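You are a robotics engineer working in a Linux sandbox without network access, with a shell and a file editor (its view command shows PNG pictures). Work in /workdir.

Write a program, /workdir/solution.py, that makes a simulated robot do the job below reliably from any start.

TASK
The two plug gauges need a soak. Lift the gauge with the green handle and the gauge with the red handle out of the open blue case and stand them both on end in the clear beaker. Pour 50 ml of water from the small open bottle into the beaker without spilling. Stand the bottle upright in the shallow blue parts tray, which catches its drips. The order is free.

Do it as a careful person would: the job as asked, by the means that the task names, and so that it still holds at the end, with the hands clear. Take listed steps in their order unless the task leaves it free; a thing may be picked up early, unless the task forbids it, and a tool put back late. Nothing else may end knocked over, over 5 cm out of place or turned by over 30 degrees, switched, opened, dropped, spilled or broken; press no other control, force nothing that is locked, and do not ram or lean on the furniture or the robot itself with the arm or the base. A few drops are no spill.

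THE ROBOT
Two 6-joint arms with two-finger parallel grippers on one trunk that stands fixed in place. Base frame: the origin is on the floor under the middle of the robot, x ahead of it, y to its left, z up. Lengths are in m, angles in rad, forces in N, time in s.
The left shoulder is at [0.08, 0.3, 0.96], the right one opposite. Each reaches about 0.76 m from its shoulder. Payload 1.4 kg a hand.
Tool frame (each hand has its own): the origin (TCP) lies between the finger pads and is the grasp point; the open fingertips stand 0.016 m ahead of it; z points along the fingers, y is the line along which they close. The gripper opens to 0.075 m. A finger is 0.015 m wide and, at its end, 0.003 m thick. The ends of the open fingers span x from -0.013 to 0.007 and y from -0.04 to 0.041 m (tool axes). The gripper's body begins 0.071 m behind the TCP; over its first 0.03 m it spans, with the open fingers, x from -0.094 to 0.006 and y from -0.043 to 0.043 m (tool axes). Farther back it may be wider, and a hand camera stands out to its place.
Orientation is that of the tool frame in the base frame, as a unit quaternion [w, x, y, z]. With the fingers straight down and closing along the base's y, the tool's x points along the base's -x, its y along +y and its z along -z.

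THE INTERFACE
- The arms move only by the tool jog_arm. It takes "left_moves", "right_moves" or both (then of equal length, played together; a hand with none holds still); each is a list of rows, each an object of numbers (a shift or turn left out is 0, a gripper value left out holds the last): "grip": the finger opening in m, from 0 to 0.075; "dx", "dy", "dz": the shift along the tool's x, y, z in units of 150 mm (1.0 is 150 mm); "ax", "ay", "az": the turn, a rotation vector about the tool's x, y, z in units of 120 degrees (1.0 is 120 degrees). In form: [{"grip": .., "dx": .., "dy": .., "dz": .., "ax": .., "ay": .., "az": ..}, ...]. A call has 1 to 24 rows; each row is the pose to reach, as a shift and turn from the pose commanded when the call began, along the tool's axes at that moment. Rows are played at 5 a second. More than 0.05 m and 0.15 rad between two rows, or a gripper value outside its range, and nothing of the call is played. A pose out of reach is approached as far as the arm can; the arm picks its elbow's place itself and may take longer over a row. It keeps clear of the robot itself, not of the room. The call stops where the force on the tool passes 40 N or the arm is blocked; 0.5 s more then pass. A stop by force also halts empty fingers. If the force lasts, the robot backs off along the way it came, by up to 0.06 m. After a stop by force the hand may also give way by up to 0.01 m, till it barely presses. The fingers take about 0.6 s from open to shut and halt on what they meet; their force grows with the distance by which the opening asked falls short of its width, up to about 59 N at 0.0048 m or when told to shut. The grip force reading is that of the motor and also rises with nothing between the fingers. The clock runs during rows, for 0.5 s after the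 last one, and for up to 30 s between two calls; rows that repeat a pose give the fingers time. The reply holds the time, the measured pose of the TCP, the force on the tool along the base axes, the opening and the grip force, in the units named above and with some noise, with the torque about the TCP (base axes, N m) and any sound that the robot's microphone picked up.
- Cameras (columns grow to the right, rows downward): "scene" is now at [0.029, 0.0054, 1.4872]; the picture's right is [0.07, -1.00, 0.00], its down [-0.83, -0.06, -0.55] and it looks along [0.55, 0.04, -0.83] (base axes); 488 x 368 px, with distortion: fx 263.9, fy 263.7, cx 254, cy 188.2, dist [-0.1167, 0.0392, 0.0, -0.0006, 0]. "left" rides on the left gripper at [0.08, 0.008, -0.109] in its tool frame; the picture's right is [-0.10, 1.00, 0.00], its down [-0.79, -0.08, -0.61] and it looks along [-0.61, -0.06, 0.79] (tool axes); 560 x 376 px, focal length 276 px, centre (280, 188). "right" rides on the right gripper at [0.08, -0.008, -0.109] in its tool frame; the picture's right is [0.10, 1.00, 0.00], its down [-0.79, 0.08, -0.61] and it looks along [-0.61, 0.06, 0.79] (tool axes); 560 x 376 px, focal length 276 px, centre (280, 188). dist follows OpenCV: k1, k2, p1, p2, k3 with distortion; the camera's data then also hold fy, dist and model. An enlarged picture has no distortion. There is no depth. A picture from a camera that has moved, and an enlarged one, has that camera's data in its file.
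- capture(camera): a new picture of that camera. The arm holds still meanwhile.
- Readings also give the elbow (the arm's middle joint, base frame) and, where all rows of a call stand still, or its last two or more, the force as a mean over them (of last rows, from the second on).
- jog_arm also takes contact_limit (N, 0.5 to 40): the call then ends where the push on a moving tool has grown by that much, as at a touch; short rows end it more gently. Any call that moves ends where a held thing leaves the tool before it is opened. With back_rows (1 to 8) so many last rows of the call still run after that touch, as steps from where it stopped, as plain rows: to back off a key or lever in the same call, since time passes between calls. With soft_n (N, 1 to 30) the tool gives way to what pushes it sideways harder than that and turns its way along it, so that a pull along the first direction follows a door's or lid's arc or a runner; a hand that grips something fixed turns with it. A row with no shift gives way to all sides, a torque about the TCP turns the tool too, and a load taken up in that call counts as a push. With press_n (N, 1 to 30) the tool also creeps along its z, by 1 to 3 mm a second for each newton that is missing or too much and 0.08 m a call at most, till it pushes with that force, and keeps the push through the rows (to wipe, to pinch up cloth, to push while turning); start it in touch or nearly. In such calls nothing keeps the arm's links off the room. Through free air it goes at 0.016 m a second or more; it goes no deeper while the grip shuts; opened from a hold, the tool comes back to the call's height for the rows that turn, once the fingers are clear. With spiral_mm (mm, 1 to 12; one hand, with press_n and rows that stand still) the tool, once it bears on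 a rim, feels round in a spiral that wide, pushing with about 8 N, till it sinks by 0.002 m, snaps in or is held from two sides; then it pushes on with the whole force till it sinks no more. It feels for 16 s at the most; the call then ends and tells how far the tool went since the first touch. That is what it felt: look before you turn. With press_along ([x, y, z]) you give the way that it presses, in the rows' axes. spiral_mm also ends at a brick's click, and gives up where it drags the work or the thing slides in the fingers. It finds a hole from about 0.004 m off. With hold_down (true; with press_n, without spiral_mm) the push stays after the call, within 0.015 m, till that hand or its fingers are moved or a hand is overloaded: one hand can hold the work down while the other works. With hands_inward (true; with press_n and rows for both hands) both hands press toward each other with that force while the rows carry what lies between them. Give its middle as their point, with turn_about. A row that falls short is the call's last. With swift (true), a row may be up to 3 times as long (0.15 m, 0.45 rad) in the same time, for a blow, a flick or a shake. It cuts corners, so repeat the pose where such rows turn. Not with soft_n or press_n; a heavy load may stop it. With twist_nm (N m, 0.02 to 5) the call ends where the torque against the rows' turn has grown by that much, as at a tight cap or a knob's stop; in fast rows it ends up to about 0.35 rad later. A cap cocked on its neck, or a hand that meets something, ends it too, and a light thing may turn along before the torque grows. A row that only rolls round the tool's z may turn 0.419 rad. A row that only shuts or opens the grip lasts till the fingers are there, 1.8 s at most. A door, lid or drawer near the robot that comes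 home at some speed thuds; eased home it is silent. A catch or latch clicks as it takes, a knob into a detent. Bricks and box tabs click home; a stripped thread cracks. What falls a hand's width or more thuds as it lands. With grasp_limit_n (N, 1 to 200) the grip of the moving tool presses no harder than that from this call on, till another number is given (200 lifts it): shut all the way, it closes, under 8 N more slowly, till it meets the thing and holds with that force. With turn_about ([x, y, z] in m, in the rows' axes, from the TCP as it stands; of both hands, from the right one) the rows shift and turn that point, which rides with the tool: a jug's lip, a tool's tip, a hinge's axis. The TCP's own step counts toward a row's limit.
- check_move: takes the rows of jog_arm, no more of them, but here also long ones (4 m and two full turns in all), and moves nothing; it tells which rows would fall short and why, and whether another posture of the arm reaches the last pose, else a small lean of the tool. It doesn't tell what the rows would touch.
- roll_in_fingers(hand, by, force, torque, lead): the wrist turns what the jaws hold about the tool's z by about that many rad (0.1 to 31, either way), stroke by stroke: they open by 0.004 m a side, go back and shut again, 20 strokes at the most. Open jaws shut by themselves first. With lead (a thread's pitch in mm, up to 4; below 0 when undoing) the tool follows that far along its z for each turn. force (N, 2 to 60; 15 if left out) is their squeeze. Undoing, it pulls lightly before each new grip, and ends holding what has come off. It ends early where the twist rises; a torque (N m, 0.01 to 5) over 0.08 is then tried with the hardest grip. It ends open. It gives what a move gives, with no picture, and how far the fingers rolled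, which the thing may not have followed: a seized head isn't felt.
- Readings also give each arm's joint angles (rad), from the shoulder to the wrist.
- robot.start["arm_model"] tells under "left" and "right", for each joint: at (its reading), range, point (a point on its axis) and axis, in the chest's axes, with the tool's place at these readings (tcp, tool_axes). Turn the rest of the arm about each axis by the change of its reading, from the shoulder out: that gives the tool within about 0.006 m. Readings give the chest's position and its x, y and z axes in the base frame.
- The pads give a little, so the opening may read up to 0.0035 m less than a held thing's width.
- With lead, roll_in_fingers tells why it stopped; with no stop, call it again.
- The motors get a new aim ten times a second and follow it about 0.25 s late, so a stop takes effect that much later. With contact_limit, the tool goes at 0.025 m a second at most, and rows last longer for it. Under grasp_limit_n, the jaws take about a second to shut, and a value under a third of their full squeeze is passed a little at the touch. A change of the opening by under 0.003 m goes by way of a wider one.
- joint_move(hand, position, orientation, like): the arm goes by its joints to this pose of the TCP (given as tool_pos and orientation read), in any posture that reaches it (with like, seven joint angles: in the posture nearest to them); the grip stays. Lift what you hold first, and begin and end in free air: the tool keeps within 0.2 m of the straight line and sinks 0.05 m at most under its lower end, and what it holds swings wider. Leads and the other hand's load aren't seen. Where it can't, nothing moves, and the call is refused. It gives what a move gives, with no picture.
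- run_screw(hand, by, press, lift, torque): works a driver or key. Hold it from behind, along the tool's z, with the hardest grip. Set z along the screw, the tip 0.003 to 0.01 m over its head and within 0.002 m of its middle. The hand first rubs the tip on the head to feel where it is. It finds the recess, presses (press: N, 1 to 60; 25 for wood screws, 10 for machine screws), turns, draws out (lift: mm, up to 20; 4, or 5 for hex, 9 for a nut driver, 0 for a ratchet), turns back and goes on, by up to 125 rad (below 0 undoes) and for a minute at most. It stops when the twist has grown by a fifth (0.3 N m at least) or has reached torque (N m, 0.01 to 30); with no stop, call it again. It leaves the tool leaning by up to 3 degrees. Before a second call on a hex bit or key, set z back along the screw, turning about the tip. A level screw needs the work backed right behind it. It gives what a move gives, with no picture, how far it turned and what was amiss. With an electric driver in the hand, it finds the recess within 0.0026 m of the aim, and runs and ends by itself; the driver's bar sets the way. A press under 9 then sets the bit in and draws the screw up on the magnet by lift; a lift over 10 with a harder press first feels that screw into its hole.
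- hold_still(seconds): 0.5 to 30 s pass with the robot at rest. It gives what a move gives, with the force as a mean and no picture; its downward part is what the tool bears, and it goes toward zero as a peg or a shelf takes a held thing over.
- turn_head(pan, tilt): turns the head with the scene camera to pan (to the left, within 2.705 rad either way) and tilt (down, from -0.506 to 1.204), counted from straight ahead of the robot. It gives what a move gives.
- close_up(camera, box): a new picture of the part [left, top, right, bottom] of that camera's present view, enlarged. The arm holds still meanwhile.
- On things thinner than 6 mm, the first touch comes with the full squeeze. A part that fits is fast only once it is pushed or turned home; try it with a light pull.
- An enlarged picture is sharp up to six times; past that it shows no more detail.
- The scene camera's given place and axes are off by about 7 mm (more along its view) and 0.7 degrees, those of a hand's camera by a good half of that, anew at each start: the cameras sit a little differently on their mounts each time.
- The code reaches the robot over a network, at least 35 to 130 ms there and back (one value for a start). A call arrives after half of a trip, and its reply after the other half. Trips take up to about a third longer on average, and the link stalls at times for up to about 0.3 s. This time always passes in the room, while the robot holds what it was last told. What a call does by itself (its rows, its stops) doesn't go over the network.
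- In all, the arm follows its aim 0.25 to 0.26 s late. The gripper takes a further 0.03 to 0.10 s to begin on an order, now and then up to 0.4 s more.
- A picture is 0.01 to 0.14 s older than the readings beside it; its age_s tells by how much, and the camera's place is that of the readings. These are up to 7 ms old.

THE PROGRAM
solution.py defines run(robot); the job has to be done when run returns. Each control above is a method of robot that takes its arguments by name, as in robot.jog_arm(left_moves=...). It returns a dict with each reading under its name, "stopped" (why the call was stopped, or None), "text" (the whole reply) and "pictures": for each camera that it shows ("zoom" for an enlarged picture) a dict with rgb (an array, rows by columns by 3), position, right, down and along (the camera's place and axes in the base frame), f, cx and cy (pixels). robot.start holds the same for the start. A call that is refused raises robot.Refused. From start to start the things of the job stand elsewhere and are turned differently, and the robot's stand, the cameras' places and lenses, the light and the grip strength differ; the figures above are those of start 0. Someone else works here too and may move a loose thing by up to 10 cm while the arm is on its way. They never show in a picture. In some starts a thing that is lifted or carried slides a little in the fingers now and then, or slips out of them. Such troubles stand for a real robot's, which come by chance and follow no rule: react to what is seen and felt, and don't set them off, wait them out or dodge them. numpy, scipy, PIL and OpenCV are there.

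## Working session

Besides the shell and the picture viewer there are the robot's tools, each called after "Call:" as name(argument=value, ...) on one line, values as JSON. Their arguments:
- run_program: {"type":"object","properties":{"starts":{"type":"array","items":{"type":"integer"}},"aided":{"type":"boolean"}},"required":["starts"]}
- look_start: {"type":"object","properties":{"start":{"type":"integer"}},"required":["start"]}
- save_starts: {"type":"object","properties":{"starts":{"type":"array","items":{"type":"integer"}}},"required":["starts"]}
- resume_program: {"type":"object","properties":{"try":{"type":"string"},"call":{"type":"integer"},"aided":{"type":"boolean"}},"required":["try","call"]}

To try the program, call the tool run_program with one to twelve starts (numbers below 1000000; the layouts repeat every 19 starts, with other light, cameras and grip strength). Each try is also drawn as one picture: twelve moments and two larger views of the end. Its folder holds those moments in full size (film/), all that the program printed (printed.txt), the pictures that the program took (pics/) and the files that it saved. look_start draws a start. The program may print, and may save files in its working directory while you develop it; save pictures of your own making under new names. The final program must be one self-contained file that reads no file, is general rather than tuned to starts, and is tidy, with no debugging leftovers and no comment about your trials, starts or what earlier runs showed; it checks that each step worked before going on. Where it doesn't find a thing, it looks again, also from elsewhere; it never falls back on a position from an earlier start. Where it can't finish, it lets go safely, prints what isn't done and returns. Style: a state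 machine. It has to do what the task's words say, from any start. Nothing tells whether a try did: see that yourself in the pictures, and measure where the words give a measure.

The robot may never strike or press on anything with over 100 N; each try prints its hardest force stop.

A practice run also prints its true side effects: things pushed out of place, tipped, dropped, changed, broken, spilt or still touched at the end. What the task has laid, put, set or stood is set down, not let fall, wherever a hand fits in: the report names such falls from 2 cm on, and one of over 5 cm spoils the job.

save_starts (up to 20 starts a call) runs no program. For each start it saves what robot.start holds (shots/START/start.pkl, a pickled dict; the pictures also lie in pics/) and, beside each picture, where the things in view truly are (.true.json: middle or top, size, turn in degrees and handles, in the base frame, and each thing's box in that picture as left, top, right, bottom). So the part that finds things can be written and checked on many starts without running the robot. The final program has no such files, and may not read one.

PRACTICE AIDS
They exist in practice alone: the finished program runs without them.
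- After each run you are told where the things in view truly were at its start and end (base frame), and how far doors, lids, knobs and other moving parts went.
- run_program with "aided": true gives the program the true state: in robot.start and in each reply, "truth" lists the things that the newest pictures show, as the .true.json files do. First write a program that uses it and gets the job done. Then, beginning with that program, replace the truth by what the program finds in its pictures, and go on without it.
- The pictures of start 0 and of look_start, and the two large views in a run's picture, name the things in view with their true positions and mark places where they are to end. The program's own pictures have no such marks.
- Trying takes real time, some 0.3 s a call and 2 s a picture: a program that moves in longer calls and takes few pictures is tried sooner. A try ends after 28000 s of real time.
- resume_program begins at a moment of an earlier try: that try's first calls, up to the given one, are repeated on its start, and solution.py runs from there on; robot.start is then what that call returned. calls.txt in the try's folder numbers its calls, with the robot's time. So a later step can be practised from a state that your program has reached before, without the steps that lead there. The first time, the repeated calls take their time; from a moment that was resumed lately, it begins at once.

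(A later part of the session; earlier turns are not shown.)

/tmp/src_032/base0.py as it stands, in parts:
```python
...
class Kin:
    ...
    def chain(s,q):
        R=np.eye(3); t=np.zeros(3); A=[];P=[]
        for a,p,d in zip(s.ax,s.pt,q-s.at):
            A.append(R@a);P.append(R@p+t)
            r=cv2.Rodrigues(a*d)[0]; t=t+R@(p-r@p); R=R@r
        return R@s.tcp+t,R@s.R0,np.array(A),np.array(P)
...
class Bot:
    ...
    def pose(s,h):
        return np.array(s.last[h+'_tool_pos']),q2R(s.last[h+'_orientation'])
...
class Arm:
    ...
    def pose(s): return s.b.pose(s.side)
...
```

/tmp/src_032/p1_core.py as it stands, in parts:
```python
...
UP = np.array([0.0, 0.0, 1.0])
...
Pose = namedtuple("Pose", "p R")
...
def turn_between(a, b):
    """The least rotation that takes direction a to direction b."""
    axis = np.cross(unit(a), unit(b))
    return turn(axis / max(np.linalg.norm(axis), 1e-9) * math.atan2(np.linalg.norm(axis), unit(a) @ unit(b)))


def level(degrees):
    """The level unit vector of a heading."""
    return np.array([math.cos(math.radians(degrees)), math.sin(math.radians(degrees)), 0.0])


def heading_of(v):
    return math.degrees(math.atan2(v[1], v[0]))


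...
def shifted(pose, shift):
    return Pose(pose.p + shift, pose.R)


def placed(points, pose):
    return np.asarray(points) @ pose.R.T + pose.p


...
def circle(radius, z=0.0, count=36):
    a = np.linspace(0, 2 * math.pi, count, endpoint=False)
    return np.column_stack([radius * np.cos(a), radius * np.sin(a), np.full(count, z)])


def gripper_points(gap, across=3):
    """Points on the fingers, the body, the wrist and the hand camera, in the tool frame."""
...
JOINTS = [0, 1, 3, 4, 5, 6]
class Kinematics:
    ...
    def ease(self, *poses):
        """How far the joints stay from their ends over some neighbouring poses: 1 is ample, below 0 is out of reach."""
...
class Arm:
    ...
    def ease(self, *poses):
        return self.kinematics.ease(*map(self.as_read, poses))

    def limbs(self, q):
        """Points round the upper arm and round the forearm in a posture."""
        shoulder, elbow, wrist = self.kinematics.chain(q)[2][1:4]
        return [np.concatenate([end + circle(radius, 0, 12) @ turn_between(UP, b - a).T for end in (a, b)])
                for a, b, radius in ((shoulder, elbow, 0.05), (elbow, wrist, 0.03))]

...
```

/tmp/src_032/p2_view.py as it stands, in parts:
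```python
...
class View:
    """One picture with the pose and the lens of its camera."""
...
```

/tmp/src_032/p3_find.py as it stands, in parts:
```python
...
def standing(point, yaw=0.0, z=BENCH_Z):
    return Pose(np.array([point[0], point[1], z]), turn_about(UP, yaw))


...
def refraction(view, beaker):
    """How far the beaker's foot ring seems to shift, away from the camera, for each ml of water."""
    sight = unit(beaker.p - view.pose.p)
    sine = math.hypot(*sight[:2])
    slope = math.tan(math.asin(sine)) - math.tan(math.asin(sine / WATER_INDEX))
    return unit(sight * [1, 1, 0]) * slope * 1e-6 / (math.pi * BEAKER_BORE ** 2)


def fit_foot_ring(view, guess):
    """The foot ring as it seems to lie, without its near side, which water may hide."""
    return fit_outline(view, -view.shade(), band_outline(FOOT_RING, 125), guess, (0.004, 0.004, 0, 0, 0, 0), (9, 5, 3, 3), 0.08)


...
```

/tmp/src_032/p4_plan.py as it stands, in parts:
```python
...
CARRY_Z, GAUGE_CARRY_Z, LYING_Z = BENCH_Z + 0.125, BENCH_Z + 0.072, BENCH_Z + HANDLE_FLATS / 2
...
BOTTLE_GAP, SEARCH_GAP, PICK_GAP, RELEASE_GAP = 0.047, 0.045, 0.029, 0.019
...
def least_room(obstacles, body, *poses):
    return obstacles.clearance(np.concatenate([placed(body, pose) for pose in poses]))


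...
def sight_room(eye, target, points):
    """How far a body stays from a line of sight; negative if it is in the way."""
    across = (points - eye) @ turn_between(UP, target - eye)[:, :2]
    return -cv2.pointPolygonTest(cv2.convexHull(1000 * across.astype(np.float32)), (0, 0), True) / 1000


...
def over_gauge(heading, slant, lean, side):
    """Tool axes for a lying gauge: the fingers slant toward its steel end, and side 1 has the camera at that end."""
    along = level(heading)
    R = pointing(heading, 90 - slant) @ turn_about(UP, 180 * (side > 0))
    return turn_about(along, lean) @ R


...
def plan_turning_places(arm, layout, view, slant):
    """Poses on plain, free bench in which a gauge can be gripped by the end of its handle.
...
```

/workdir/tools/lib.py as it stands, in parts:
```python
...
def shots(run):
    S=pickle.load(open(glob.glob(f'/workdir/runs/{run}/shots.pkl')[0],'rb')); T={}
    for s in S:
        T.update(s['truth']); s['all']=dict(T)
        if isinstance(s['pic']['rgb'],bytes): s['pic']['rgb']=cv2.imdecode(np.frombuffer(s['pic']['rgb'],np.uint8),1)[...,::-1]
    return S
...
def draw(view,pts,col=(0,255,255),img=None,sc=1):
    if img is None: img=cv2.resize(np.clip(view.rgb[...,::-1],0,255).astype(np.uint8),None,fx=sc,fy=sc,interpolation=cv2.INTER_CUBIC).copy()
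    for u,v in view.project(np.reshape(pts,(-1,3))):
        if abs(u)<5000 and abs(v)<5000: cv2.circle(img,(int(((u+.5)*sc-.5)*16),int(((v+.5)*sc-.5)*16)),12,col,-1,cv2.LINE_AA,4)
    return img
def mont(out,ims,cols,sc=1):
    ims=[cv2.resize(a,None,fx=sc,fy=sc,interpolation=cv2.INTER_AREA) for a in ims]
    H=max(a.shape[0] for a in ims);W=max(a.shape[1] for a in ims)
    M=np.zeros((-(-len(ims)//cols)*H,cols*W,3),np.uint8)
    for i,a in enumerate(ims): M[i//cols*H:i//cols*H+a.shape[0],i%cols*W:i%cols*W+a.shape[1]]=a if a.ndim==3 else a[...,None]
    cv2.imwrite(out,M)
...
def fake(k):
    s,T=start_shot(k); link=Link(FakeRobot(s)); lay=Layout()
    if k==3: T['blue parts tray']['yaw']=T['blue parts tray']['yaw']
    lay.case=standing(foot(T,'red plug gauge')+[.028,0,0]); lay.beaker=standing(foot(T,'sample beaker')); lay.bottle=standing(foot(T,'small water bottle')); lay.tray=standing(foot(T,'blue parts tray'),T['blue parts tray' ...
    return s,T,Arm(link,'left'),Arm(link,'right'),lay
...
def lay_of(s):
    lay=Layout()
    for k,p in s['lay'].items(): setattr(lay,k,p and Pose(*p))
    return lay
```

View /workdir/view/a.png

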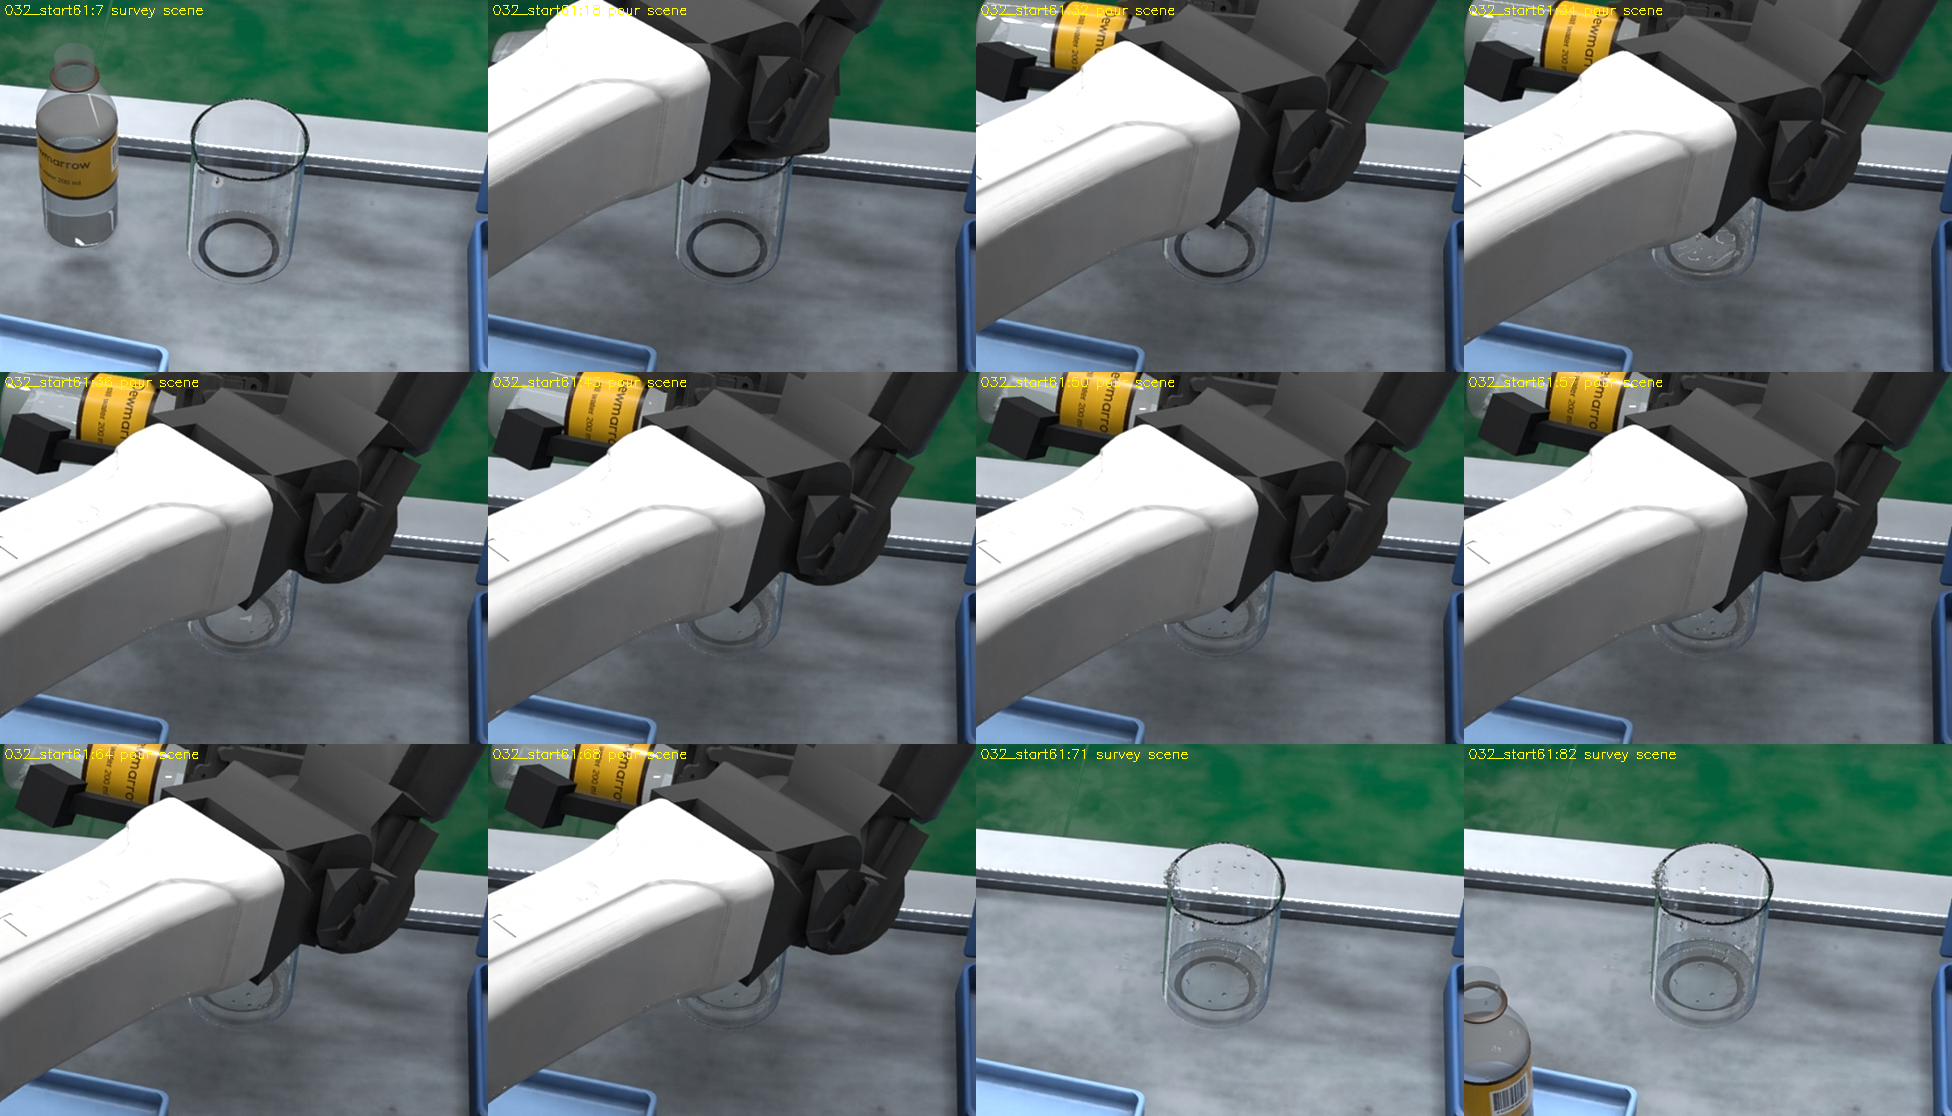

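```bash
cd /workdir && cat src/p1_core.py
```

```text
"""Soak two plug gauges: pour 50 ml into the beaker, stand the bottle in the tray, stand the gauges in the beaker.

The left hand works the bottle and the right hand the gauges. The head camera finds things roughly and reads the
water level; each hand's own camera guides that hand, because the arms are soft and their readings are a little off.
Lengths are in m; angles are in rad, except headings, pitches and slants, which are in degrees.
"""
import itertools
import math
from collections import Counter, namedtuple

import cv2
import numpy as np
from scipy import ndimage
from scipy.optimize import least_squares
from scipy.spatial.transform import Rotation
from scipy.special import ndtr

# Sizes of the workplace and its things.
BENCH_Z = 0.88
BEAKER_RADIUS, BEAKER_BORE, BEAKER_HEIGHT, BEAKER_FLOOR = 0.036, 0.033, 0.095, 0.003
BOTTLE_RADIUS, BOTTLE_HEIGHT, MOUTH_RADIUS = 0.0245, 0.14, 0.011
TRAY_SIZE, TRAY_FLOOR = (0.15, 0.11, 0.018), 0.004
CASE_SIZE, CASE_WALL, CASE_FLOOR, LID_OPEN = (0.13, 0.164, 0.028), 0.005, 0.0035, 105
LID_SIZE, LABEL_SPAN = (0.012, 0.164, 0.132), (0.051, 0.090)
FOOT_RING, RIM = (0.0219, 0.0265, 0.001), (0.0337, 0.0354, 0.094)  # inner radius, outer radius, height
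SPOUT_LENGTH, SPOUT_ARC = 0.0035, 29
CASE_WALLS = [((x, 0, 0.014), (CASE_WALL, 0.164, 0.028)) for x in (-0.0625, 0.0625)]
CASE_WALLS += [((0, y, 0.014), (0.13, CASE_WALL, 0.028)) for y in (-0.0795, 0.0795)]
CASE_CATCH = (-0.072, 0.02, 0.023), (0.02, 0.02, 0.046)  # middle and size, like the walls
WATER_INDEX = 1.333
WORK_AREA, GAUGE_AREA = ((0.28, 0.74), (-0.5, 0.55)), ((0.28, 0.74), (-0.8, 0.55))
CONTROLS_Y = 0.49  # the belt's controls stand on the bench somewhere left of this
GAUGE_LENGTH, HANDLE_LENGTH, HANDLE_FLATS, HANDLE_RADIUS, STEEL_RADIUS = 0.08, 0.054, 0.013, 0.0072, 0.005

# The gripper in its tool frame: rows of (z, x of the finger's slanted edge, finger thickness).
FINGER = np.array([(0.016, -0.003, 0.003), (0.004, -0.014, 0.005), (-0.0085, -0.0255, 0.007), (-0.029, -0.046, 0.012),
                   (-0.041, -0.060, 0.016), (-0.047, -0.077, 0.018), (-0.053, -0.094, 0.020), (-0.095, -0.094, 0.022)])
FINGERTIP, FINGER_BACK, TIP_ROUNDING = np.array([FINGER[0, 1], 0, FINGER[0, 0]]), 0.0065, 0.0045
HAND_CAMERA = np.array([0.08, 0.0, -0.109])
WIDE_OPEN = 0.075
UP = np.array([0.0, 0.0, 1.0])


class Setback(Exception):
    """A step did not work out."""


# ---------------------------------------------------------------------------------------------------------- geometry

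Pose = namedtuple("Pose", "p R")
NO_ERROR = Pose(np.zeros(3), np.eye(3))


def unit(v):
    return np.asarray(v, float) / np.linalg.norm(v)


def turn(vector):
    return cv2.Rodrigues(np.asarray(vector, float))[0]


def turn_vector(matrix):
    return Rotation.from_matrix(matrix).as_rotvec()


def turn_about(axis, degrees):
    return turn(unit(axis) * math.radians(degrees))


def turn_between(a, b):
    """The least rotation that takes direction a to direction b."""
    axis = np.cross(unit(a), unit(b))
    return turn(axis / max(np.linalg.norm(axis), 1e-9) * math.atan2(np.linalg.norm(axis), unit(a) @ unit(b)))


def level(degrees):
    """The level unit vector of a heading."""
    return np.array([math.cos(math.radians(degrees)), math.sin(math.radians(degrees)), 0.0])


def heading_of(v):
    return math.degrees(math.atan2(v[1], v[0]))


def flat_distance(a, b):
    return math.hypot(a[0] - b[0], a[1] - b[1])


def pointing(heading, pitch):
    """Tool axes with the fingers along a heading, pitched down, and the hand camera underneath."""
    side = level(heading + 90)
    z = turn_about(side, pitch) @ level(heading)
    return np.column_stack([np.cross(side, z), side, z])


def shifted(pose, shift):
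    return Pose(pose.p + shift, pose.R)


def placed(points, pose):
    return np.asarray(points) @ pose.R.T + pose.p


def relative(points, pose):
    return (np.asarray(points) - pose.p) @ pose.R


def composed(frame, pose):
    return Pose(placed(pose.p, frame), frame.R @ pose.R)


def seen_from(frame, pose):
    return Pose(relative(pose.p, frame), frame.R.T @ pose.R)


def angle_between(a, b):
    return math.degrees(math.acos(np.clip(unit(a) @ unit(b), -1, 1)))


def circle(radius, z=0.0, count=36):
    a = np.linspace(0, 2 * math.pi, count, endpoint=False)
    return np.column_stack([radius * np.cos(a), radius * np.sin(a), np.full(count, z)])


def gripper_points(gap, across=3):
    """Points on the fingers, the body, the wrist and the hand camera, in the tool frame."""
    points = []
    for z in np.linspace(FINGER[0, 0], FINGER[-1, 0], 24):
        edge, thick = (np.interp(-z, -FINGER[:, 0], FINGER[:, k]) for k in (1, 2))
        points += itertools.product(np.linspace(FINGER_BACK, edge, 5), np.linspace(-1, 1, across) * (gap / 2 + thick), [z])
    points += itertools.product(np.linspace(FINGER_BACK, -0.094, 5), (-0.043, 0.043), (-0.071, -0.101))
    for z in np.linspace(-0.1, -0.2, 5):
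        points += list(circle(0.034, z, 10) + [-0.044, 0, 0])
    points += itertools.product((0.03, 0.055, 0.08, 0.108), (-0.022, 0.022), (-0.105, -0.135))
    return np.array(points)


def depth_out(beyond):
    """The distance from a body, negative inside it, given how far a point lies beyond each of its square faces."""
    return np.linalg.norm(np.maximum(beyond, 0), axis=-1) + np.minimum(beyond.max(axis=-1), 0)


class Obstacles:
    """Upright cylinders and boxes that a hand has to keep clear of."""

    def __init__(self):
        self.cylinders, self.boxes = [], []

    def add_cylinder(self, foot, radius, height):
        self.cylinders.append((foot, radius, height))

    def add_box(self, pose, size):
        self.boxes.append((pose, np.array(size) / 2))

    def distances(self, points):
        """The distance of each point from the nearest obstacle, negative inside one."""
        beyond = [np.stack([np.linalg.norm((points - foot)[..., :2], axis=-1) - radius, points[..., 2] - foot[2] - height], -1)
                  for foot, radius, height in self.cylinders]
        beyond += [np.abs(relative(points, pose)) - half for pose, half in self.boxes]
        return np.min([depth_out(d) for d in beyond], axis=0)

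    def clearance(self, points):
        return self.distances(points).min()


# -------------------------------------------------------------------------------------------------------------- arms

JOINTS = [0, 1, 3, 4, 5, 6]


class Kinematics:
    """Forward and inverse kinematics of one arm, from the robot's own arm model."""

    MARGIN = np.array([0.05, 0.05, 0.2, 0.05, 0.1, 0.05])
    AMPLE = np.array([0.15, 0.15, 0.85, 0.15, 0.3, 0.15])
    EXACT = 2e-4

    def __init__(self, model, chest):
        self.zero = np.array(model["at"])[JOINTS]
        self.axes = np.array([unit(model["axis"][j]) for j in JOINTS])
        self.points = np.array(model["point"])[JOINTS] + chest
        self.low, self.high = np.array(model["range"])[JOINTS].T
        self.tool = Pose(np.array(model["tcp"]) + chest, Rotation.from_matrix(np.array(model["tool_axes"]).T).as_matrix())

    def chain(self, q):
        R, t, axes, points = np.eye(3), np.zeros(3), [], []
        for axis, point, angle in zip(self.axes, self.points, q - self.zero):
            axes.append(R @ axis)
            points.append(R @ point + t)
            step = turn(axis * angle)
            t, R = t + R @ (point - step @ point), R @ step
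        return Pose(R @ self.tool.p + t, R @ self.tool.R), np.array(axes), np.array(points)

    def pose(self, q):
        return self.chain(q)[0]

    def descend(self, goal, q):
        """From a posture toward a pose. Returns how far the pose is still missed, and the posture."""
        low, high, best = self.low + self.MARGIN, self.high - self.MARGIN, (math.inf, q)
        for _ in range(40):
            pose, axes, points = self.chain(q)
            error = np.r_[goal.p - pose.p, 0.2 * cv2.Rodrigues(goal.R @ pose.R.T)[0].ravel()]
            miss, last = np.linalg.norm(error), best[0]
            best = (miss, q) if miss < last else best
            if miss < self.EXACT or abs(miss - last) < 1e-5:
                break
            jacobian = np.r_[np.cross(axes, pose.p - points).T, 0.2 * axes.T]
            for _ in range(2):
                step = jacobian.T @ np.linalg.solve(jacobian @ jacobian.T + (1e-5 + 0.02 * miss) * np.eye(6), error)
                jacobian[:, ((q <= low) & (step < 0)) | ((q >= high) & (step > 0))] = 0
            q = np.clip(q + step / max(1, np.abs(step).max() / 0.5), low, high)
        return best

    def steer(self, point, q):
        """A posture changed in its shoulder and elbow alone, so that the tool comes to a point."""
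        for _ in range(4):
            pose, axes, points = self.chain(q)
            jacobian = np.cross(axes, pose.p - points).T * [1, 1, 1, 0, 0, 0]
            step = jacobian.T @ np.linalg.solve(jacobian @ jacobian.T + 1e-4 * np.eye(3), point - pose.p)
            q = np.clip(q + step, self.low + self.MARGIN, self.high - self.MARGIN)
        return q

    def solve(self, goal, near=None, within=EXACT):
        """Joint angles for a pose, continuing from `near` if given; None if it is out of reach."""
        seeds = [near] if near is not None else [np.array([0, 0.4, 1.6, 0.5, 1.57, roll]) for roll in (0, 1.5, -1.5)]
        return next((q for miss, q in (self.descend(goal, seed) for seed in seeds) if miss < within), None)

    def ease(self, *poses):
        """How far the joints stay from their ends over some neighbouring poses: 1 is ample, below 0 is out of reach."""
        q, least = None, 1.0
        for pose in poses:
            q = self.solve(pose, q)
            if q is None:
                return -1.0
            least = min(least, *(np.minimum(q - self.low, self.high - q) - self.MARGIN) / (self.AMPLE - self.MARGIN))
        return least


class Link:
    """The robot, with its newest readings."""

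    def __init__(self, robot):
        self.robot, self.readings = robot, robot.start

    def call(self, name, **arguments):
        try:
            reply = getattr(self.robot, name)(**arguments)
        except self.robot.Refused as refusal:
            raise Setback(f"{name} was refused: {refusal}") from refusal
        if "left_tool_pos" in reply:
            self.readings = reply
        return reply

    def wait(self, seconds):
        self.call("hold_still", seconds=seconds)


class Arm:
    """One arm. It keeps track of the commanded pose and leads each soft joint by its friction and its load."""

    FRICTION = np.array([0.003, 0.010, 0.010, 0.008, 0.006, 0.004])
    MOST_TRIM = 0.045
    RAISE = np.array([0, -1.0, -0.5, 0.3, 0, 0])

    def __init__(self, link, side):
        self.link, self.side = link, side
        self.kinematics = Kinematics(link.robot.start["arm_model"][side], np.array(link.robot.start["chest position"]))
        self.base = self.kinematics.points[0]
        self.camera = Camera(link, side, self)
        self.error = NO_ERROR
        self.resume()

    def resume(self):
        """Take up from where the arm stands."""
        self.aim, self.goal_q = self.read_pose, self.q
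        self.trim, self.way = np.zeros(6), np.zeros(6)

    def reading(self, name):
        return self.link.readings[f"{self.side}_{name}"]

    def corrected(self, pose):
        """Where the tool truly is at a reading, as far as `error` is known."""
        return Pose(pose.p + self.error.p, self.error.R @ pose.R)

    def as_read(self, pose):
        return Pose(pose.p - self.error.p, self.error.R.T @ pose.R)

    @property
    def read_pose(self):
        w, x, y, z = self.reading("orientation")
        return Pose(np.array(self.reading("tool_pos")), Rotation.from_quat([x, y, z, w]).as_matrix())

    @property
    def pose(self):
        return self.corrected(self.read_pose)

    @property
    def goal(self):
        return self.corrected(self.kinematics.pose(self.goal_q))

    @property
    def q(self):
        return np.array(self.reading("joint angles"))[JOINTS]

    @property
    def gap(self):
        return self.reading("finger_gap")

    def bearing(self, point):
        return heading_of(point - self.base)

    def ease(self, *poses):
        return self.kinematics.ease(*map(self.as_read, poses))

    def limbs(self, q):
        """Points round the upper arm and round the forearm in a posture."""
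        shoulder, elbow, wrist = self.kinematics.chain(q)[2][1:4]
        return [np.concatenate([end + circle(radius, 0, 12) @ turn_between(UP, b - a).T for end in (a, b)])
                for a, b, radius in ((shoulder, elbow, 0.05), (elbow, wrist, 0.03))]

    def learn_error(self, point, way, true_point, true_way):
        """Correct the readings, by which a point and a direction that are tied to the tool seem to be elsewhere."""
        swing, tool = turn_between(way, true_way), self.pose.p
        self.error = Pose(self.error.p + true_point + swing @ (tool - point) - tool, swing @ self.error.R)

    def play(self, postures, grip=None):
        """Send joint postures as rows, one row each."""
        kin = self.kinematics
        for first in range(0, len(postures), 24):
            rows = []
            for q in postures[first:first + 24]:
                self.way = np.clip(self.way + (q - self.goal_q) / 0.003, -1, 1)
                self.goal_q = q
                aim = kin.pose(np.clip(q + self.FRICTION * self.way + self.trim, kin.low + 0.02, kin.high - 0.02))
                move = np.r_[relative(aim.p, self.aim) / 0.15, turn_vector(self.aim.R.T @ aim.R) / math.radians(120)]
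                rows.append(dict(zip(("dx", "dy", "dz", "ax", "ay", "az"), move.tolist())))
                if grip is not None:
                    rows[-1]["grip"] = grip
            try:
                reply = self.link.call("jog_arm", **{f"{self.side}_moves": rows})
                if reply["stopped"] or "out of reach" in reply["text"]:
                    raise Setback(f"the {self.side} arm stopped short: {reply['stopped'] or 'out of reach'}")
            except Setback:
                self.resume()
                raise
            self.aim = aim

    def move(self, *poses, step=0.025, swing=0.08, grip=None):
        """Go through the poses in straight lines, by at most `step` and `swing` a row."""
        start, q, postures = self.goal, self.goal_q, []
        for end in poses:
            rotation = turn_vector(start.R.T @ end.R)
            count = math.ceil(max(np.linalg.norm(end.p - start.p) / step, np.linalg.norm(rotation) / swing, 1))
            for part in np.arange(1, count + 1) / count:
                pose = Pose(start.p + (end.p - start.p) * part, start.R @ turn(rotation * part))
                q = self.kinematics.solve(self.as_read(pose), q, within=0.01)
                if q is None:
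                    raise Setback(f"a pose is out of the {self.side} arm's reach")
                postures.append(q)
            start = end
        self.play(postures, grip)

    def arcs(self, end):
        """Ever higher swings by the joints to a posture."""
        kin, share = self.kinematics, np.linspace(0, 1, 120)
        for height in (0, 0.1, 0.2, 0.35, 0.5):
            way = self.goal_q + np.outer(share, end - self.goal_q) + np.outer(np.sin(math.pi * share), height * self.RAISE)
            yield np.clip(way, kin.low + kin.MARGIN, kin.high - kin.MARGIN)

    def low_ways(self, end, turn_first):
        """Ever higher ways to a posture on which the tool keeps over the straight line and turns at one end of it."""
        kin, share = self.kinematics, np.linspace(0, 1, 120)
        start, goal = kin.pose(self.goal_q).p, kin.pose(end).p
        shift, twist = ((0.6, 1), (0, 0.7)) if turn_first else ((0, 0.35), (0.3, 1))
        swing = self.goal_q + np.outer(np.interp(share, twist, (0, 1)), end - self.goal_q)
        for slope, hump in ((1, 0), (0.85, 0), (0.7, 0.012), (0.6, 0.025), (0.4, 0.04)):
            climb = (0, slope) if goal[2] > start[2] else (1 - slope, 1)
            points = np.column_stack([np.interp(share, *axis) for axis in zip((shift, shift, climb), zip(start, goal))])
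            points[:, 2] += np.interp(share, (0, 0.08, 0.85, 1), (0, hump, hump, 0))
            yield [kin.steer(point, q) for point, q in zip(points, swing)]

    def travel(self, goal, obstacles, load=(), grip=None, turn_first=False):
        """Go by the joints to a pose, as high as the obstacles call for. A load goes slowly, low and straight if it can."""
        kin = self.kinematics
        end = kin.solve(self.as_read(goal))
        if end is None:
            raise Setback(f"a pose is out of the {self.side} arm's reach")
        body, tried = np.array([*gripper_points(max(self.gap, grip or 0)), *load]), []
        ways, step, leeway = self.arcs(end), 0.03, 0
        if len(load):
            ways, step, leeway = itertools.chain(self.low_ways(end, turn_first), ways), 0.02, 0.012
        for way in ways:
            poses = [kin.pose(q) for q in (*way[::4], end)]
            room = np.array([obstacles.clearance(placed(body, pose) + leeway * UP) for pose in poses])
            wanted = [room[k] + 0.15 * np.linalg.norm([pose.p - poses[k].p for pose in poses], axis=1) for k in (0, -1)]
            tried.append(((room - np.min(wanted, axis=0).clip(max=0.035)).min(), way))
            if tried[-1][0] > -0.004:
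                break
        way = max(tried, key=lambda option: option[0])[1]
        poses = [kin.pose(q) for q in way]
        rows = np.cumsum([0] + [max(np.linalg.norm(b.p - a.p) / step, np.linalg.norm(turn_vector(a.R.T @ b.R)) / 0.1)
                                for a, b in zip(poses, poses[1:])])
        self.play([way[min(np.searchsorted(rows, row), len(way) - 1)]
                   for row in np.linspace(0, rows[-1], math.ceil(rows[-1]) + 2)[1:]], grip)

    def rise(self, z):
        """Go straight up to a height, or as far as the arm reaches."""
        start = self.goal
        for lift in np.arange(z - start.p[2], 0.005, -0.02):
            if self.kinematics.solve(self.as_read(shifted(start, lift * UP)), self.goal_q) is not None:
                return self.move(shifted(start, lift * UP))

    def settle(self, within=0.002):
        """Trim the joints till the tool stands at its goal. Only for use in free air."""
        for _ in range(3):
            goal, pose = self.goal, self.pose
            if np.linalg.norm(goal.p - pose.p) < within and np.linalg.norm(turn_vector(goal.R.T @ pose.R)) < 8 * within:
                return
            short = self.goal_q - self.q
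            short[np.abs(short) < 0.002] = 0
            self.trim = np.clip(self.trim + short, -self.MOST_TRIM, self.MOST_TRIM)
            self.way = np.where(short == 0, self.way, np.sign(short))
            self.play([self.goal_q])

    def creep(self, *poses):
        """Go slowly through the poses; each leg makes up for the lag that the leg before it ended with."""
        for pose in poses:
            self.move(shifted(pose, np.clip(self.goal.p - self.pose.p, -0.015, 0.015)), step=0.005)

    def lower_till_touch(self, depth, step=0.003):
        """Feel down by at most `depth`; the tool has touched where it stops following. Returns whether it has."""
        heights, lag = [self.pose.p[2]] * 2, self.pose.p[2] - self.goal.p[2]
        for _ in range(math.ceil(depth / step)):
            self.move(shifted(self.goal, -step * UP), step=step)
            heights.append(self.pose.p[2])
            behind = heights[-1] - self.goal.p[2] - lag
            if behind > 0.014 or behind > 0.0065 and heights[-3] - heights[-1] < 0.7 * step:
                return True
        return False

    def set_gap(self, gap):
        self.link.call("jog_arm", **{f"{self.side}_moves": [{"grip": gap}]})

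    def squeeze(self, force):
        self.link.call("jog_arm", **{f"{self.side}_moves": [{"grip": 0}] * 3}, grasp_limit_n=force)
```

```bash
cd /workdir && ls shots | tr '\n' ' '; cat > /tmp/a1.py <<'E'
exec(open('/workdir/tools/lib.py').read())
S=shots('032_start61')
s,T,L,R,_=fake(4)
sh=S[89]; lay=lay_of(S[93]); held=Pose(*S[93]['hg'])
view=View(S[90]['pic'])
print(S[90]['cam'],S[90]['zoom'],held.p,held.R)
pl=list(plan_turning_places(R,lay,view,30))
print(len(pl),[ (p.p[:2].round(2),round(heading_of(p.R[:,0]))) for p in pl[:12]])
slant, side = np.clip(math.degrees(math.asin(held.R[2, 0])), -12, 34), held.R[0, 0]
print(slant,side)
obstacles, body = lay.obstacles("bench"), gripper_points(PICK_GAP)
for place in pl[:40]:
    out=[]
    for lean in (0,-8,8,-16,16,24):
        Rm = over_gauge(heading_of(place.R[:, 0]), slant, lean, side)
        down = Pose(place.p - Rm @ held.p, Rm)
        poses = Pose(standing(down.p, z=GAUGE_CARRY_Z).p, Rm), down
        out.append((round(least_room(obstacles, body, *poses),3),round(R.ease(poses[0]),2),round(R.ease(poses[1]),2)))
    print(place.p[:2].round(2),round(heading_of(place.R[:,0])),[tuple(map(float,o)) for o in out])
print(R.kinematics.low,R.kinematics.high)
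E
python /tmp/a1.py
```

```text
0 1 10 11 12 13 14 15 16 17 18 2 3 4 5 6 7 8 9 scene False [ 0.0187 -0.0002  0.0141] [[-0.9781  0.2079 -0.0056]
 [ 0.0057  0.     -1.    ]
 [-0.2079 -0.9781 -0.0012]]
14 [(array([ 0.52, -0.38]), 70), (array([ 0.52, -0.4 ]), 70), (array([ 0.5 , -0.38]), 70), (array([ 0.54, -0.38]), 70), (array([ 0.5, -0.4]), 70), (array([ 0.52, -0.36]), 70), (array([ 0.5 , -0.42]), 70), (array([ 0.48, -0.38]), 70), (array([ 0.48, -0.4 ]), 70), (array([ 0.5 , -0.36]), 70), (array([ 0.54, -0.36]), 70), (array([ 0.48, -0.42]), 70)]
-11.999801780534474 -0.9781316803436818
[ 0.52 -0.38] 70 [(0.015, -1.0, -1.0), (0.011, 0.15, 1.0), (0.015, -1.0, -1.0), (0.007, 1.0, 1.0), (0.009, -1.0, -1.0), (0.003, -1.0, -1.0)]
[ 0.52 -0.4 ] 70 [(0.019, -1.0, -1.0), (0.014, 0.33, 1.0), (0.02, -1.0, -1.0), (0.008, 1.0, 1.0), (0.019, -1.0, -1.0), (0.017, -1.0, -1.0)]
[ 0.5  -0.38] 70 [(0.018, -1.0, 0.76), (0.018, 1.0, 1.0), (0.015, -1.0, -1.0), (0.016, 1.0, 1.0), (0.009, -1.0, -1.0), (0.003, -1.0, -1.0)]
[ 0.54 -0.38] 70 [(0.015, -1.0, -1.0), (0.011, -1.0, 0.87), (0.015, -1.0, -1.0), (0.006, 1.0, 1.0), (0.009, -1.0, -1.0), (0.001, -1.0, -1.0)]
[ 0.5 -0.4] 70 [(0.02, -1.0, 0.88), (0.02, 1.0, 1.0), (0.02, -1.0, -1.0), (0.018, 1.0, 1.0), (0.019, -1.0, -1.0), (0.017, -1.0, -1.0)]
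[ 0.52 -0.36] 70 [(0.006, -1.0, -1.0), (0.002, -1.0, 1.0), (0.01, -1.0, -1.0), (0.004, 1.0, 1.0), (0.008, -1.0, -1.0), (0.003, -1.0, -1.0)]
[ 0.5  -0.42] 70 [(0.025, -1.0, 0.96), (0.022, 1.0, 1.0), (0.028, -1.0, -1.0), (0.022, 1.0, 1.0), (0.032, -1.0, -1.0), (0.032, -1.0, -1.0)]
[ 0.48 -0.38] 70 [(0.018, -1.0, 1.0), (0.019, 1.0, 1.0), (0.015, -1.0, -1.0), (0.02, 1.0, 1.0), (0.009, -1.0, -1.0), (0.003, -1.0, -1.0)]
[ 0.48 -0.4 ] 70 [(0.02, -1.0, 1.0), (0.02, 1.0, 1.0), (0.021, -1.0, -1.0), (0.02, 1.0, 1.0), (0.019, -1.0, -1.0), (0.017, -1.0, -1.0)]
[ 0.5  -0.36] 70 [(0.01, -1.0, 0.6), (0.01, 0.9, 1.0), (0.011, -1.0, -1.0), (0.008, 1.0, 1.0), (0.008, -1.0, -1.0), (0.003, -1.0, -1.0)]
[ 0.54 -0.36] 70 [(0.006, -1.0, -1.0), (0.002, -1.0, 0.82), (0.01, -1.0, -1.0), (-0.001, 0.98, 1.0), (0.007, -1.0, -1.0), (0.001, -1.0, -1.0)]
[ 0.48 -0.42] 70 [(0.031, -1.0, 1.0), (0.029, 1.0, 1.0), (0.032, -1.0, -1.0), (0.027, 1.0, 1.0), (0.032, -1.0, -1.0), (0.032, -1.0, -1.0)]
[ 0.48 -0.36] 70 [(0.015, -1.0, 1.0), (0.018, 1.0, 1.0), (0.012, -1.0, -1.0), (0.019, 1.0, 1.0), (0.008, -1.0, -1.0), (0.003, -1.0, -1.0)]
[ 0.56 -0.36] 70 [(0.006, -1.0, -1.0), (0.002, -1.0, -1.0), (0.003, -1.0, -1.0), (-0.001, 0.54, 1.0), (-0.005, -1.0, -1.0), (-0.006, -1.0, -1.0)]
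[-2.5831 -1.5359  0.0349 -1.5359  0.0349 -2.0595] [3.0194 2.0595 3.0543 1.5359 3.1067 2.0595]
```

```bash
cd /workdir && cat > /tmp/a2.py <<'E'
exec(open('/workdir/tools/lib.py').read())
for run in sorted(glob.glob('/workdir/runs/032_start*')):
    run=os.path.basename(run); k=int(run.split('start')[1])
    S=shots(run); s,T,L,R,_=fake(k%19)
    i=next(i for i,x in enumerate(S) if x['tag']=='seek_gauge')
    lay=lay_of(S[i]); view=View(S[i]['pic'])
    pl=list(plan_turning_places(R,lay,view,30))
    P=np.array([p.p[:2] for p in pl])
    print(run,'case',lay.case.p[:2].round(3),len(pl),P.min(0),P.max(0),P[0],[round(heading_of(p.R[:,0])) for p in pl[:6]])
E
python /tmp/a2.py; grep -h "plan_pick" runs/032_start*/log.txt | cut -d' ' -f3- | sort | uniq -c | sort -rn | head -30
```

```text
032_start44 case [ 0.526 -0.147] 64 [ 0.42 -0.46] [ 0.58 -0.3 ] [ 0.5  -0.34] [70, 70, 70, 70, 70, 70]
032_start46 case [ 0.518 -0.097] 109 [ 0.42 -0.46] [ 0.56 -0.26] [ 0.5  -0.28] [70, 70, 70, 70, 85, 85]
032_start53 case [ 0.48  -0.209] 41 [ 0.38 -0.48] [ 0.52 -0.36] [ 0.44 -0.4 ] [70, 70, 70, 70, 70, 70]
032_start54 case [ 0.535 -0.201] 29 [ 0.42 -0.46] [ 0.56 -0.06] [ 0.5  -0.38] [70, 70, 70, 70, 70, 70]
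032_start56 case [ 0.52  -0.144] 66 [ 0.42 -0.46] [ 0.56 -0.3 ] [ 0.5  -0.34] [70, 70, 70, 70, 70, 70]
032_start57 case [ 0.533 -0.149] 67 [ 0.42 -0.46] [ 0.58 -0.3 ] [ 0.5  -0.34] [70, 70, 70, 70, 70, 70]
032_start58 case [ 0.51  -0.141] 74 [ 0.42 -0.46] [ 0.56 -0.3 ] [ 0.48 -0.32] [70, 70, 70, 70, 70, 85]
032_start59 case [ 0.537 -0.144] 56 [ 0.44 -0.46] [ 0.58 -0.3 ] [ 0.5  -0.34] [70, 70, 70, 70, 85, 70]
032_start60 case [ 0.457 -0.098] 160 [ 0.36 -0.48] [ 0.5  -0.26] [ 0.42 -0.28] [70, 70, 70, 70, 85, 70]
032_start61 case [ 0.582 -0.202] 14 [ 0.48 -0.42] [ 0.56 -0.36] [ 0.54 -0.38] [70, 70, 70, 70, 70, 70]
032_start62 case [ 0.521 -0.102] 109 [ 0.42 -0.46] [ 0.56 -0.26] [ 0.48 -0.28] [70, 70, 70, 70, 70, 70]
032_start64 case [ 0.513 -0.149] 64 [ 0.42 -0.46] [ 0.56 -0.3 ] [ 0.5  -0.34] [70, 70, 70, 70, 70, 70]
     21 plan_pick (-0.0245, 34, 0, 1, 0) (0.035, 0.035, 0.029)
      9 plan_pick (0.02, -12, 0, -1, 0) (0.053, 0.035, 0.029)
      4 plan_pick (0.005, -12, 9, -1, 0) (0.053, 0.035, 0.029)
      2 plan_pick (0.005, 0, 9, 1, 0) (0.053, 0.035, 0.029)
      2 plan_pick (0.005, 0, 9, -1, 0) (0.053, 0.035, 0.029)
      2 plan_pick (-0.0245, 34, -8, 1, 0) (0.035, 0.035, 0.029)
      1 plan_pick (0.02, 0, 9, -1, 0) (0.053, 0.035, 0.029)
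      1 plan_pick (0.02, 0, 9, -1, 0) (0.053, 0.035, 0.023)
      1 plan_pick (0.02, 0, 0, -1, 0) (0.053, 0.035, 0.029)
      1 plan_pick (0.02, -12, 9, 1, 0) (0.053, 0.035, 0.029)
      1 plan_pick (0.02, -12, 9, -1, 0) (0.053, 0.035, 0.023)
      1 plan_pick (0.02, -12, 0, 1, 0) (0.053, 0.035, 0.029)
      1 plan_pick (0.005, 0, 18, 1, 0) (0.053, 0.035, 0.029)
      1 plan_pick (0.005, 0, 18, -1, 0) (0.053, 0.035, 0.029)
```

```bash
cd /workdir && cat > /tmp/a3.py <<'E'
exec(open('/workdir/tools/lib.py').read())
ims=[]
for run,i in (('032_start61',50),('032_start61',64)):
    S=shots(run); s,T,L,R,_=fake(int(run.split('start')[1])%19); sh=S[i]
    view=View(sh['pic']); q=np.array(sh['read']['left_joint angles'])[JOINTS]
    print(q, L.kinematics.chain(q)[2])
    err=Pose(*sh['error']) if sh['error'] else None
    img=None
    for part in L.limbs(q): img=draw(view,part,(0,255,255),img,1.5)
    img=draw(view,placed(gripper_points(.047),L.kinematics.pose(q)),(0,0,255),img,1.5)
    img=draw(view,L.kinematics.chain(q)[2],(255,0,255),img,1.5)
    ims.append(img)
mont('/workdir/view/a.png',ims,2)
E
python /tmp/a3.py; for r in runs/02[89]_start* runs/032_start*; do echo -n "$r "; grep -h "plan_pour" $r/log.txt | head -1 | cut -d' ' -f3-5 | tr '\n' ' '; grep "fit_foot_ring" $r/log.txt | grep -v "tilt [0-9]\.[0-9]$" | grep tilt | tail -4 | sed 's/.*\] \([01]\.[0-9]*\) ml.*/\1/' | tr '\n' ' '; grep -h "inspect_beaker" $r/log.txt | tail -1 | cut -d' ' -f4,5; done
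```

```text
[ 0.62   0.874  0.897  0.49   2.44  -1.255] [[ 0.0599  0.2999  0.919 ]
 [ 0.0762  0.2883  0.9599]
 [ 0.241   0.1707  1.1293]
 [ 0.4461  0.0242  1.1394]
 [ 0.513  -0.0235  1.1227]
 [ 0.5225  0.0029  1.0778]]
[ 0.621  0.876  0.895  0.482  2.447 -1.274] [[ 0.0599  0.2999  0.919 ]
 [ 0.0762  0.2883  0.9599]
 [ 0.2411  0.1703  1.1289]
 [ 0.4461  0.0236  1.139 ]
 [ 0.513  -0.0243  1.123 ]
 [ 0.5229  0.0022  1.0781]]
runs/028_start33 plan_pour -110 38 1.00 1.00 0.94 0.93 ml 49.3
runs/028_start34 plan_pour -110 38 0.93 0.87 0.85 0.87 ml 48.1
runs/028_start35 plan_pour -110 45 0.80 0.68 0.68 0.66 ml 47.6
runs/028_start36 plan_pour -105 38 0.91 0.89 0.89 0.88 ml 54.8
runs/028_start37 plan_pour -100 45 0.88 0.88 0.97 0.97 ml 48.2
runs/028_start38 plan_pour -110 38 0.96 0.96 0.96 0.96 ml 48.9
runs/028_start39 plan_pour -100 30 0.96 0.98 0.93 0.94 ml 51.2
runs/028_start40 plan_pour -100 30 0.94 0.94 0.94 0.94 ml 47.3
runs/028_start41 plan_pour -95 30 0.93 0.91 0.91 0.91 ml 51.0
runs/028_start42 plan_pour -105 53 0.94 0.95 0.94 0.94 ml 49.2
runs/028_start43 plan_pour -90 30 0.95 0.95 0.98 0.99 ml 52.2
runs/028_start47 plan_pour -145 60 0.72 0.71 0.73 0.74 ml 51.2
runs/029_start33 plan_pour -110 38 0.97 0.97 0.91 0.91 ml 50.8
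runs/029_start44 plan_pour -105 30 0.74 0.77 0.76 0.77 ml 47.2
runs/029_start45 plan_pour -105 30 0.95 0.94 0.94 0.94 ml 47.7
runs/029_start46 plan_pour -100 30 0.79 0.85 0.84 0.84 ml 48.8
runs/029_start48 plan_pour -100 38 0.72 0.72 0.70 0.72 ml 52.8
runs/029_start49 plan_pour -110 38 1.00 0.93 0.91 0.93 ml 47.5
runs/029_start50 plan_pour -105 30 0.88 0.90 0.88 0.88 ml 48.2
runs/029_start51 plan_pour -100 45 0.95 0.80 0.81 0.82 ml 52.8
runs/029_start52 plan_pour -105 38 0.77 0.77 0.77 0.77 ml 49.7
runs/029_start53 plan_pour -110 38 0.96 0.96 0.96 0.97 ml 50.6
runs/029_start54 plan_pour -105 53 0.68 0.81 0.79 0.62 ml 53.0
runs/029_start55 plan_pour -105 38 0.79 0.79 0.79 0.79 ml 49.5
runs/032_start44 plan_pour -105 30 0.90 0.90 0.88 0.73 ml 50.4
runs/032_start46 plan_pour -100 30 0.67 0.68 0.68 0.68 ml 50.7
runs/032_start53 plan_pour -110 38 0.99 0.99 0.99 0.99 ml 48.0
runs/032_start54 plan_pour -110 45 0.82 0.82 0.84 0.82 ml 48.3
runs/032_start56 plan_pour -105 45 0.82 0.82 0.91 0.91 ml 51.6
runs/032_start57 plan_pour -110 38 0.99 0.99 0.99 0.99 ml 49.7
runs/032_start58 plan_pour -95 30 0.85 0.79 0.78 0.74 ml 48.9
runs/032_start59 plan_pour -105 30 0.99 0.97 0.89 0.88 ml 49.5
runs/032_start60 plan_pour -95 30 0.79 0.79 0.78 0.78 ml 49.3
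runs/032_start61 plan_pour -100 60 0.29 0.26 0.21 0.23 ml 56.3
runs/032_start62 plan_pour -90 30 0.85 0.85 0.85 0.85 ml 50.2
runs/032_start64 plan_pour -105 30 0.99 0.93 0.93 0.93 ml 51.8
```

View /workdir/view/a.png

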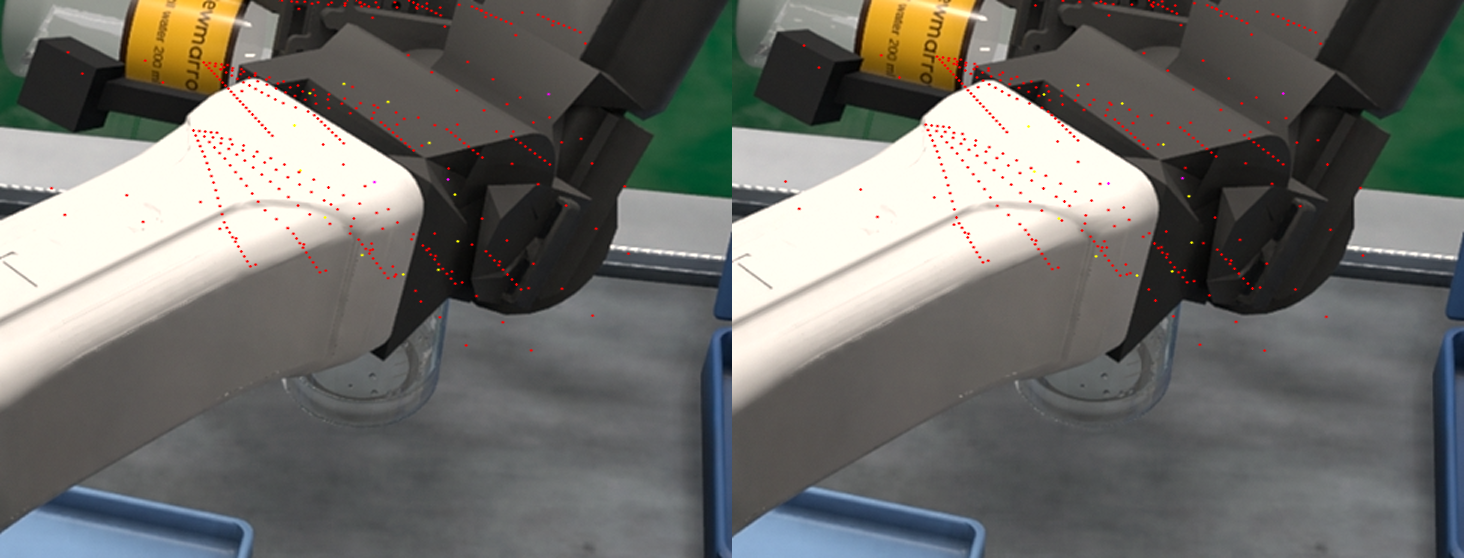

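```bash
cd /workdir && cat > /tmp/a4.py <<'E'
exec(open('/workdir/tools/lib.py').read())
import re
def limbs(arm,q,r):
    shoulder, elbow, wrist = arm.kinematics.chain(q)[2][1:4]
    return np.concatenate([end + circle(r, 0, 12) @ turn_between(UP, wrist-elbow).T for end in (elbow,wrist)])
out=[];ims=[]
for run in sorted(glob.glob('/workdir/runs/02[689]_start*')+glob.glob('/workdir/runs/032_start*')):
    run=os.path.basename(run); k=int(run.split('start')[1])
    try: S=shots(run)
    except Exception: continue
    s,T,L,R,_=fake(k%19)
    P=[x for x in S if x['tag']=='pour' and x['cam']=='scene']
    if not P: continue
    sh=P[-1]; lay=lay_of(sh); view=View(sh['pic']); q=np.array(sh['read']['left_joint angles'])[JOINTS]
    err=Pose(*[x for x in S if x['tag']=='pour' and x['cam']=='left'][-1]['error'])
    eye=view.pose.p; tgt=lay.beaker.p+0.025*level(0)
    tool=L.kinematics.pose(q); tool=Pose(tool.p+err.p,err.R@tool.R)
    a=sight_room(eye,tgt,limbs(L,q,.03)); b=sight_room(eye,tgt,placed(gripper_points(.047),tool))
    sh_=fit_foot_ring(view,shifted(lay.beaker,sh['ml']*refraction(view,lay.beaker))).share
    out.append((a,b,sh_,run,sh))
out.sort(key=lambda o:o[0])
for a,b,c,run,sh in out[:22]: print(run,int(run.split('start')[1])%19,f'{a*1000:.0f} {b*1000:.0f} {c:.2f}')
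for a,b,c,run,sh in out[:12]:
    im=np.ascontiguousarray(sh['pic']['rgb'][...,::-1]).copy(); cv2.putText(im,f'{run} {a*1000:.0f} {b*1000:.0f} {c:.2f}',(4,14),0,.5,(0,255,255),1); ims.append(im)
mont('/workdir/view/a.png',ims,4,.75)
E
python /tmp/a4.py
```

```text
029_start54 16 -4 12 0.62
032_start61 4 -1 13 0.23
032_start54 16 14 28 0.82
032_start46 8 15 5 0.68
029_start46 8 17 9 0.84
028_start35 16 17 27 0.66
026_start27 8 18 7 0.80
026_start7 7 20 21 0.78
032_start44 6 22 18 0.73
026_start25 6 22 15 0.93
032_start59 2 23 22 0.88
032_start57 0 24 25 0.99
029_start44 6 24 18 0.77
028_start38 0 25 21 0.96
028_start47 9 26 6 0.74
028_start42 4 27 16 0.94
026_start13 13 27 19 0.89
028_start41 3 27 13 0.91
028_start37 18 28 21 0.97
032_start56 18 30 22 0.91
028_start36 17 31 23 0.88
029_start48 10 31 30 0.72
```

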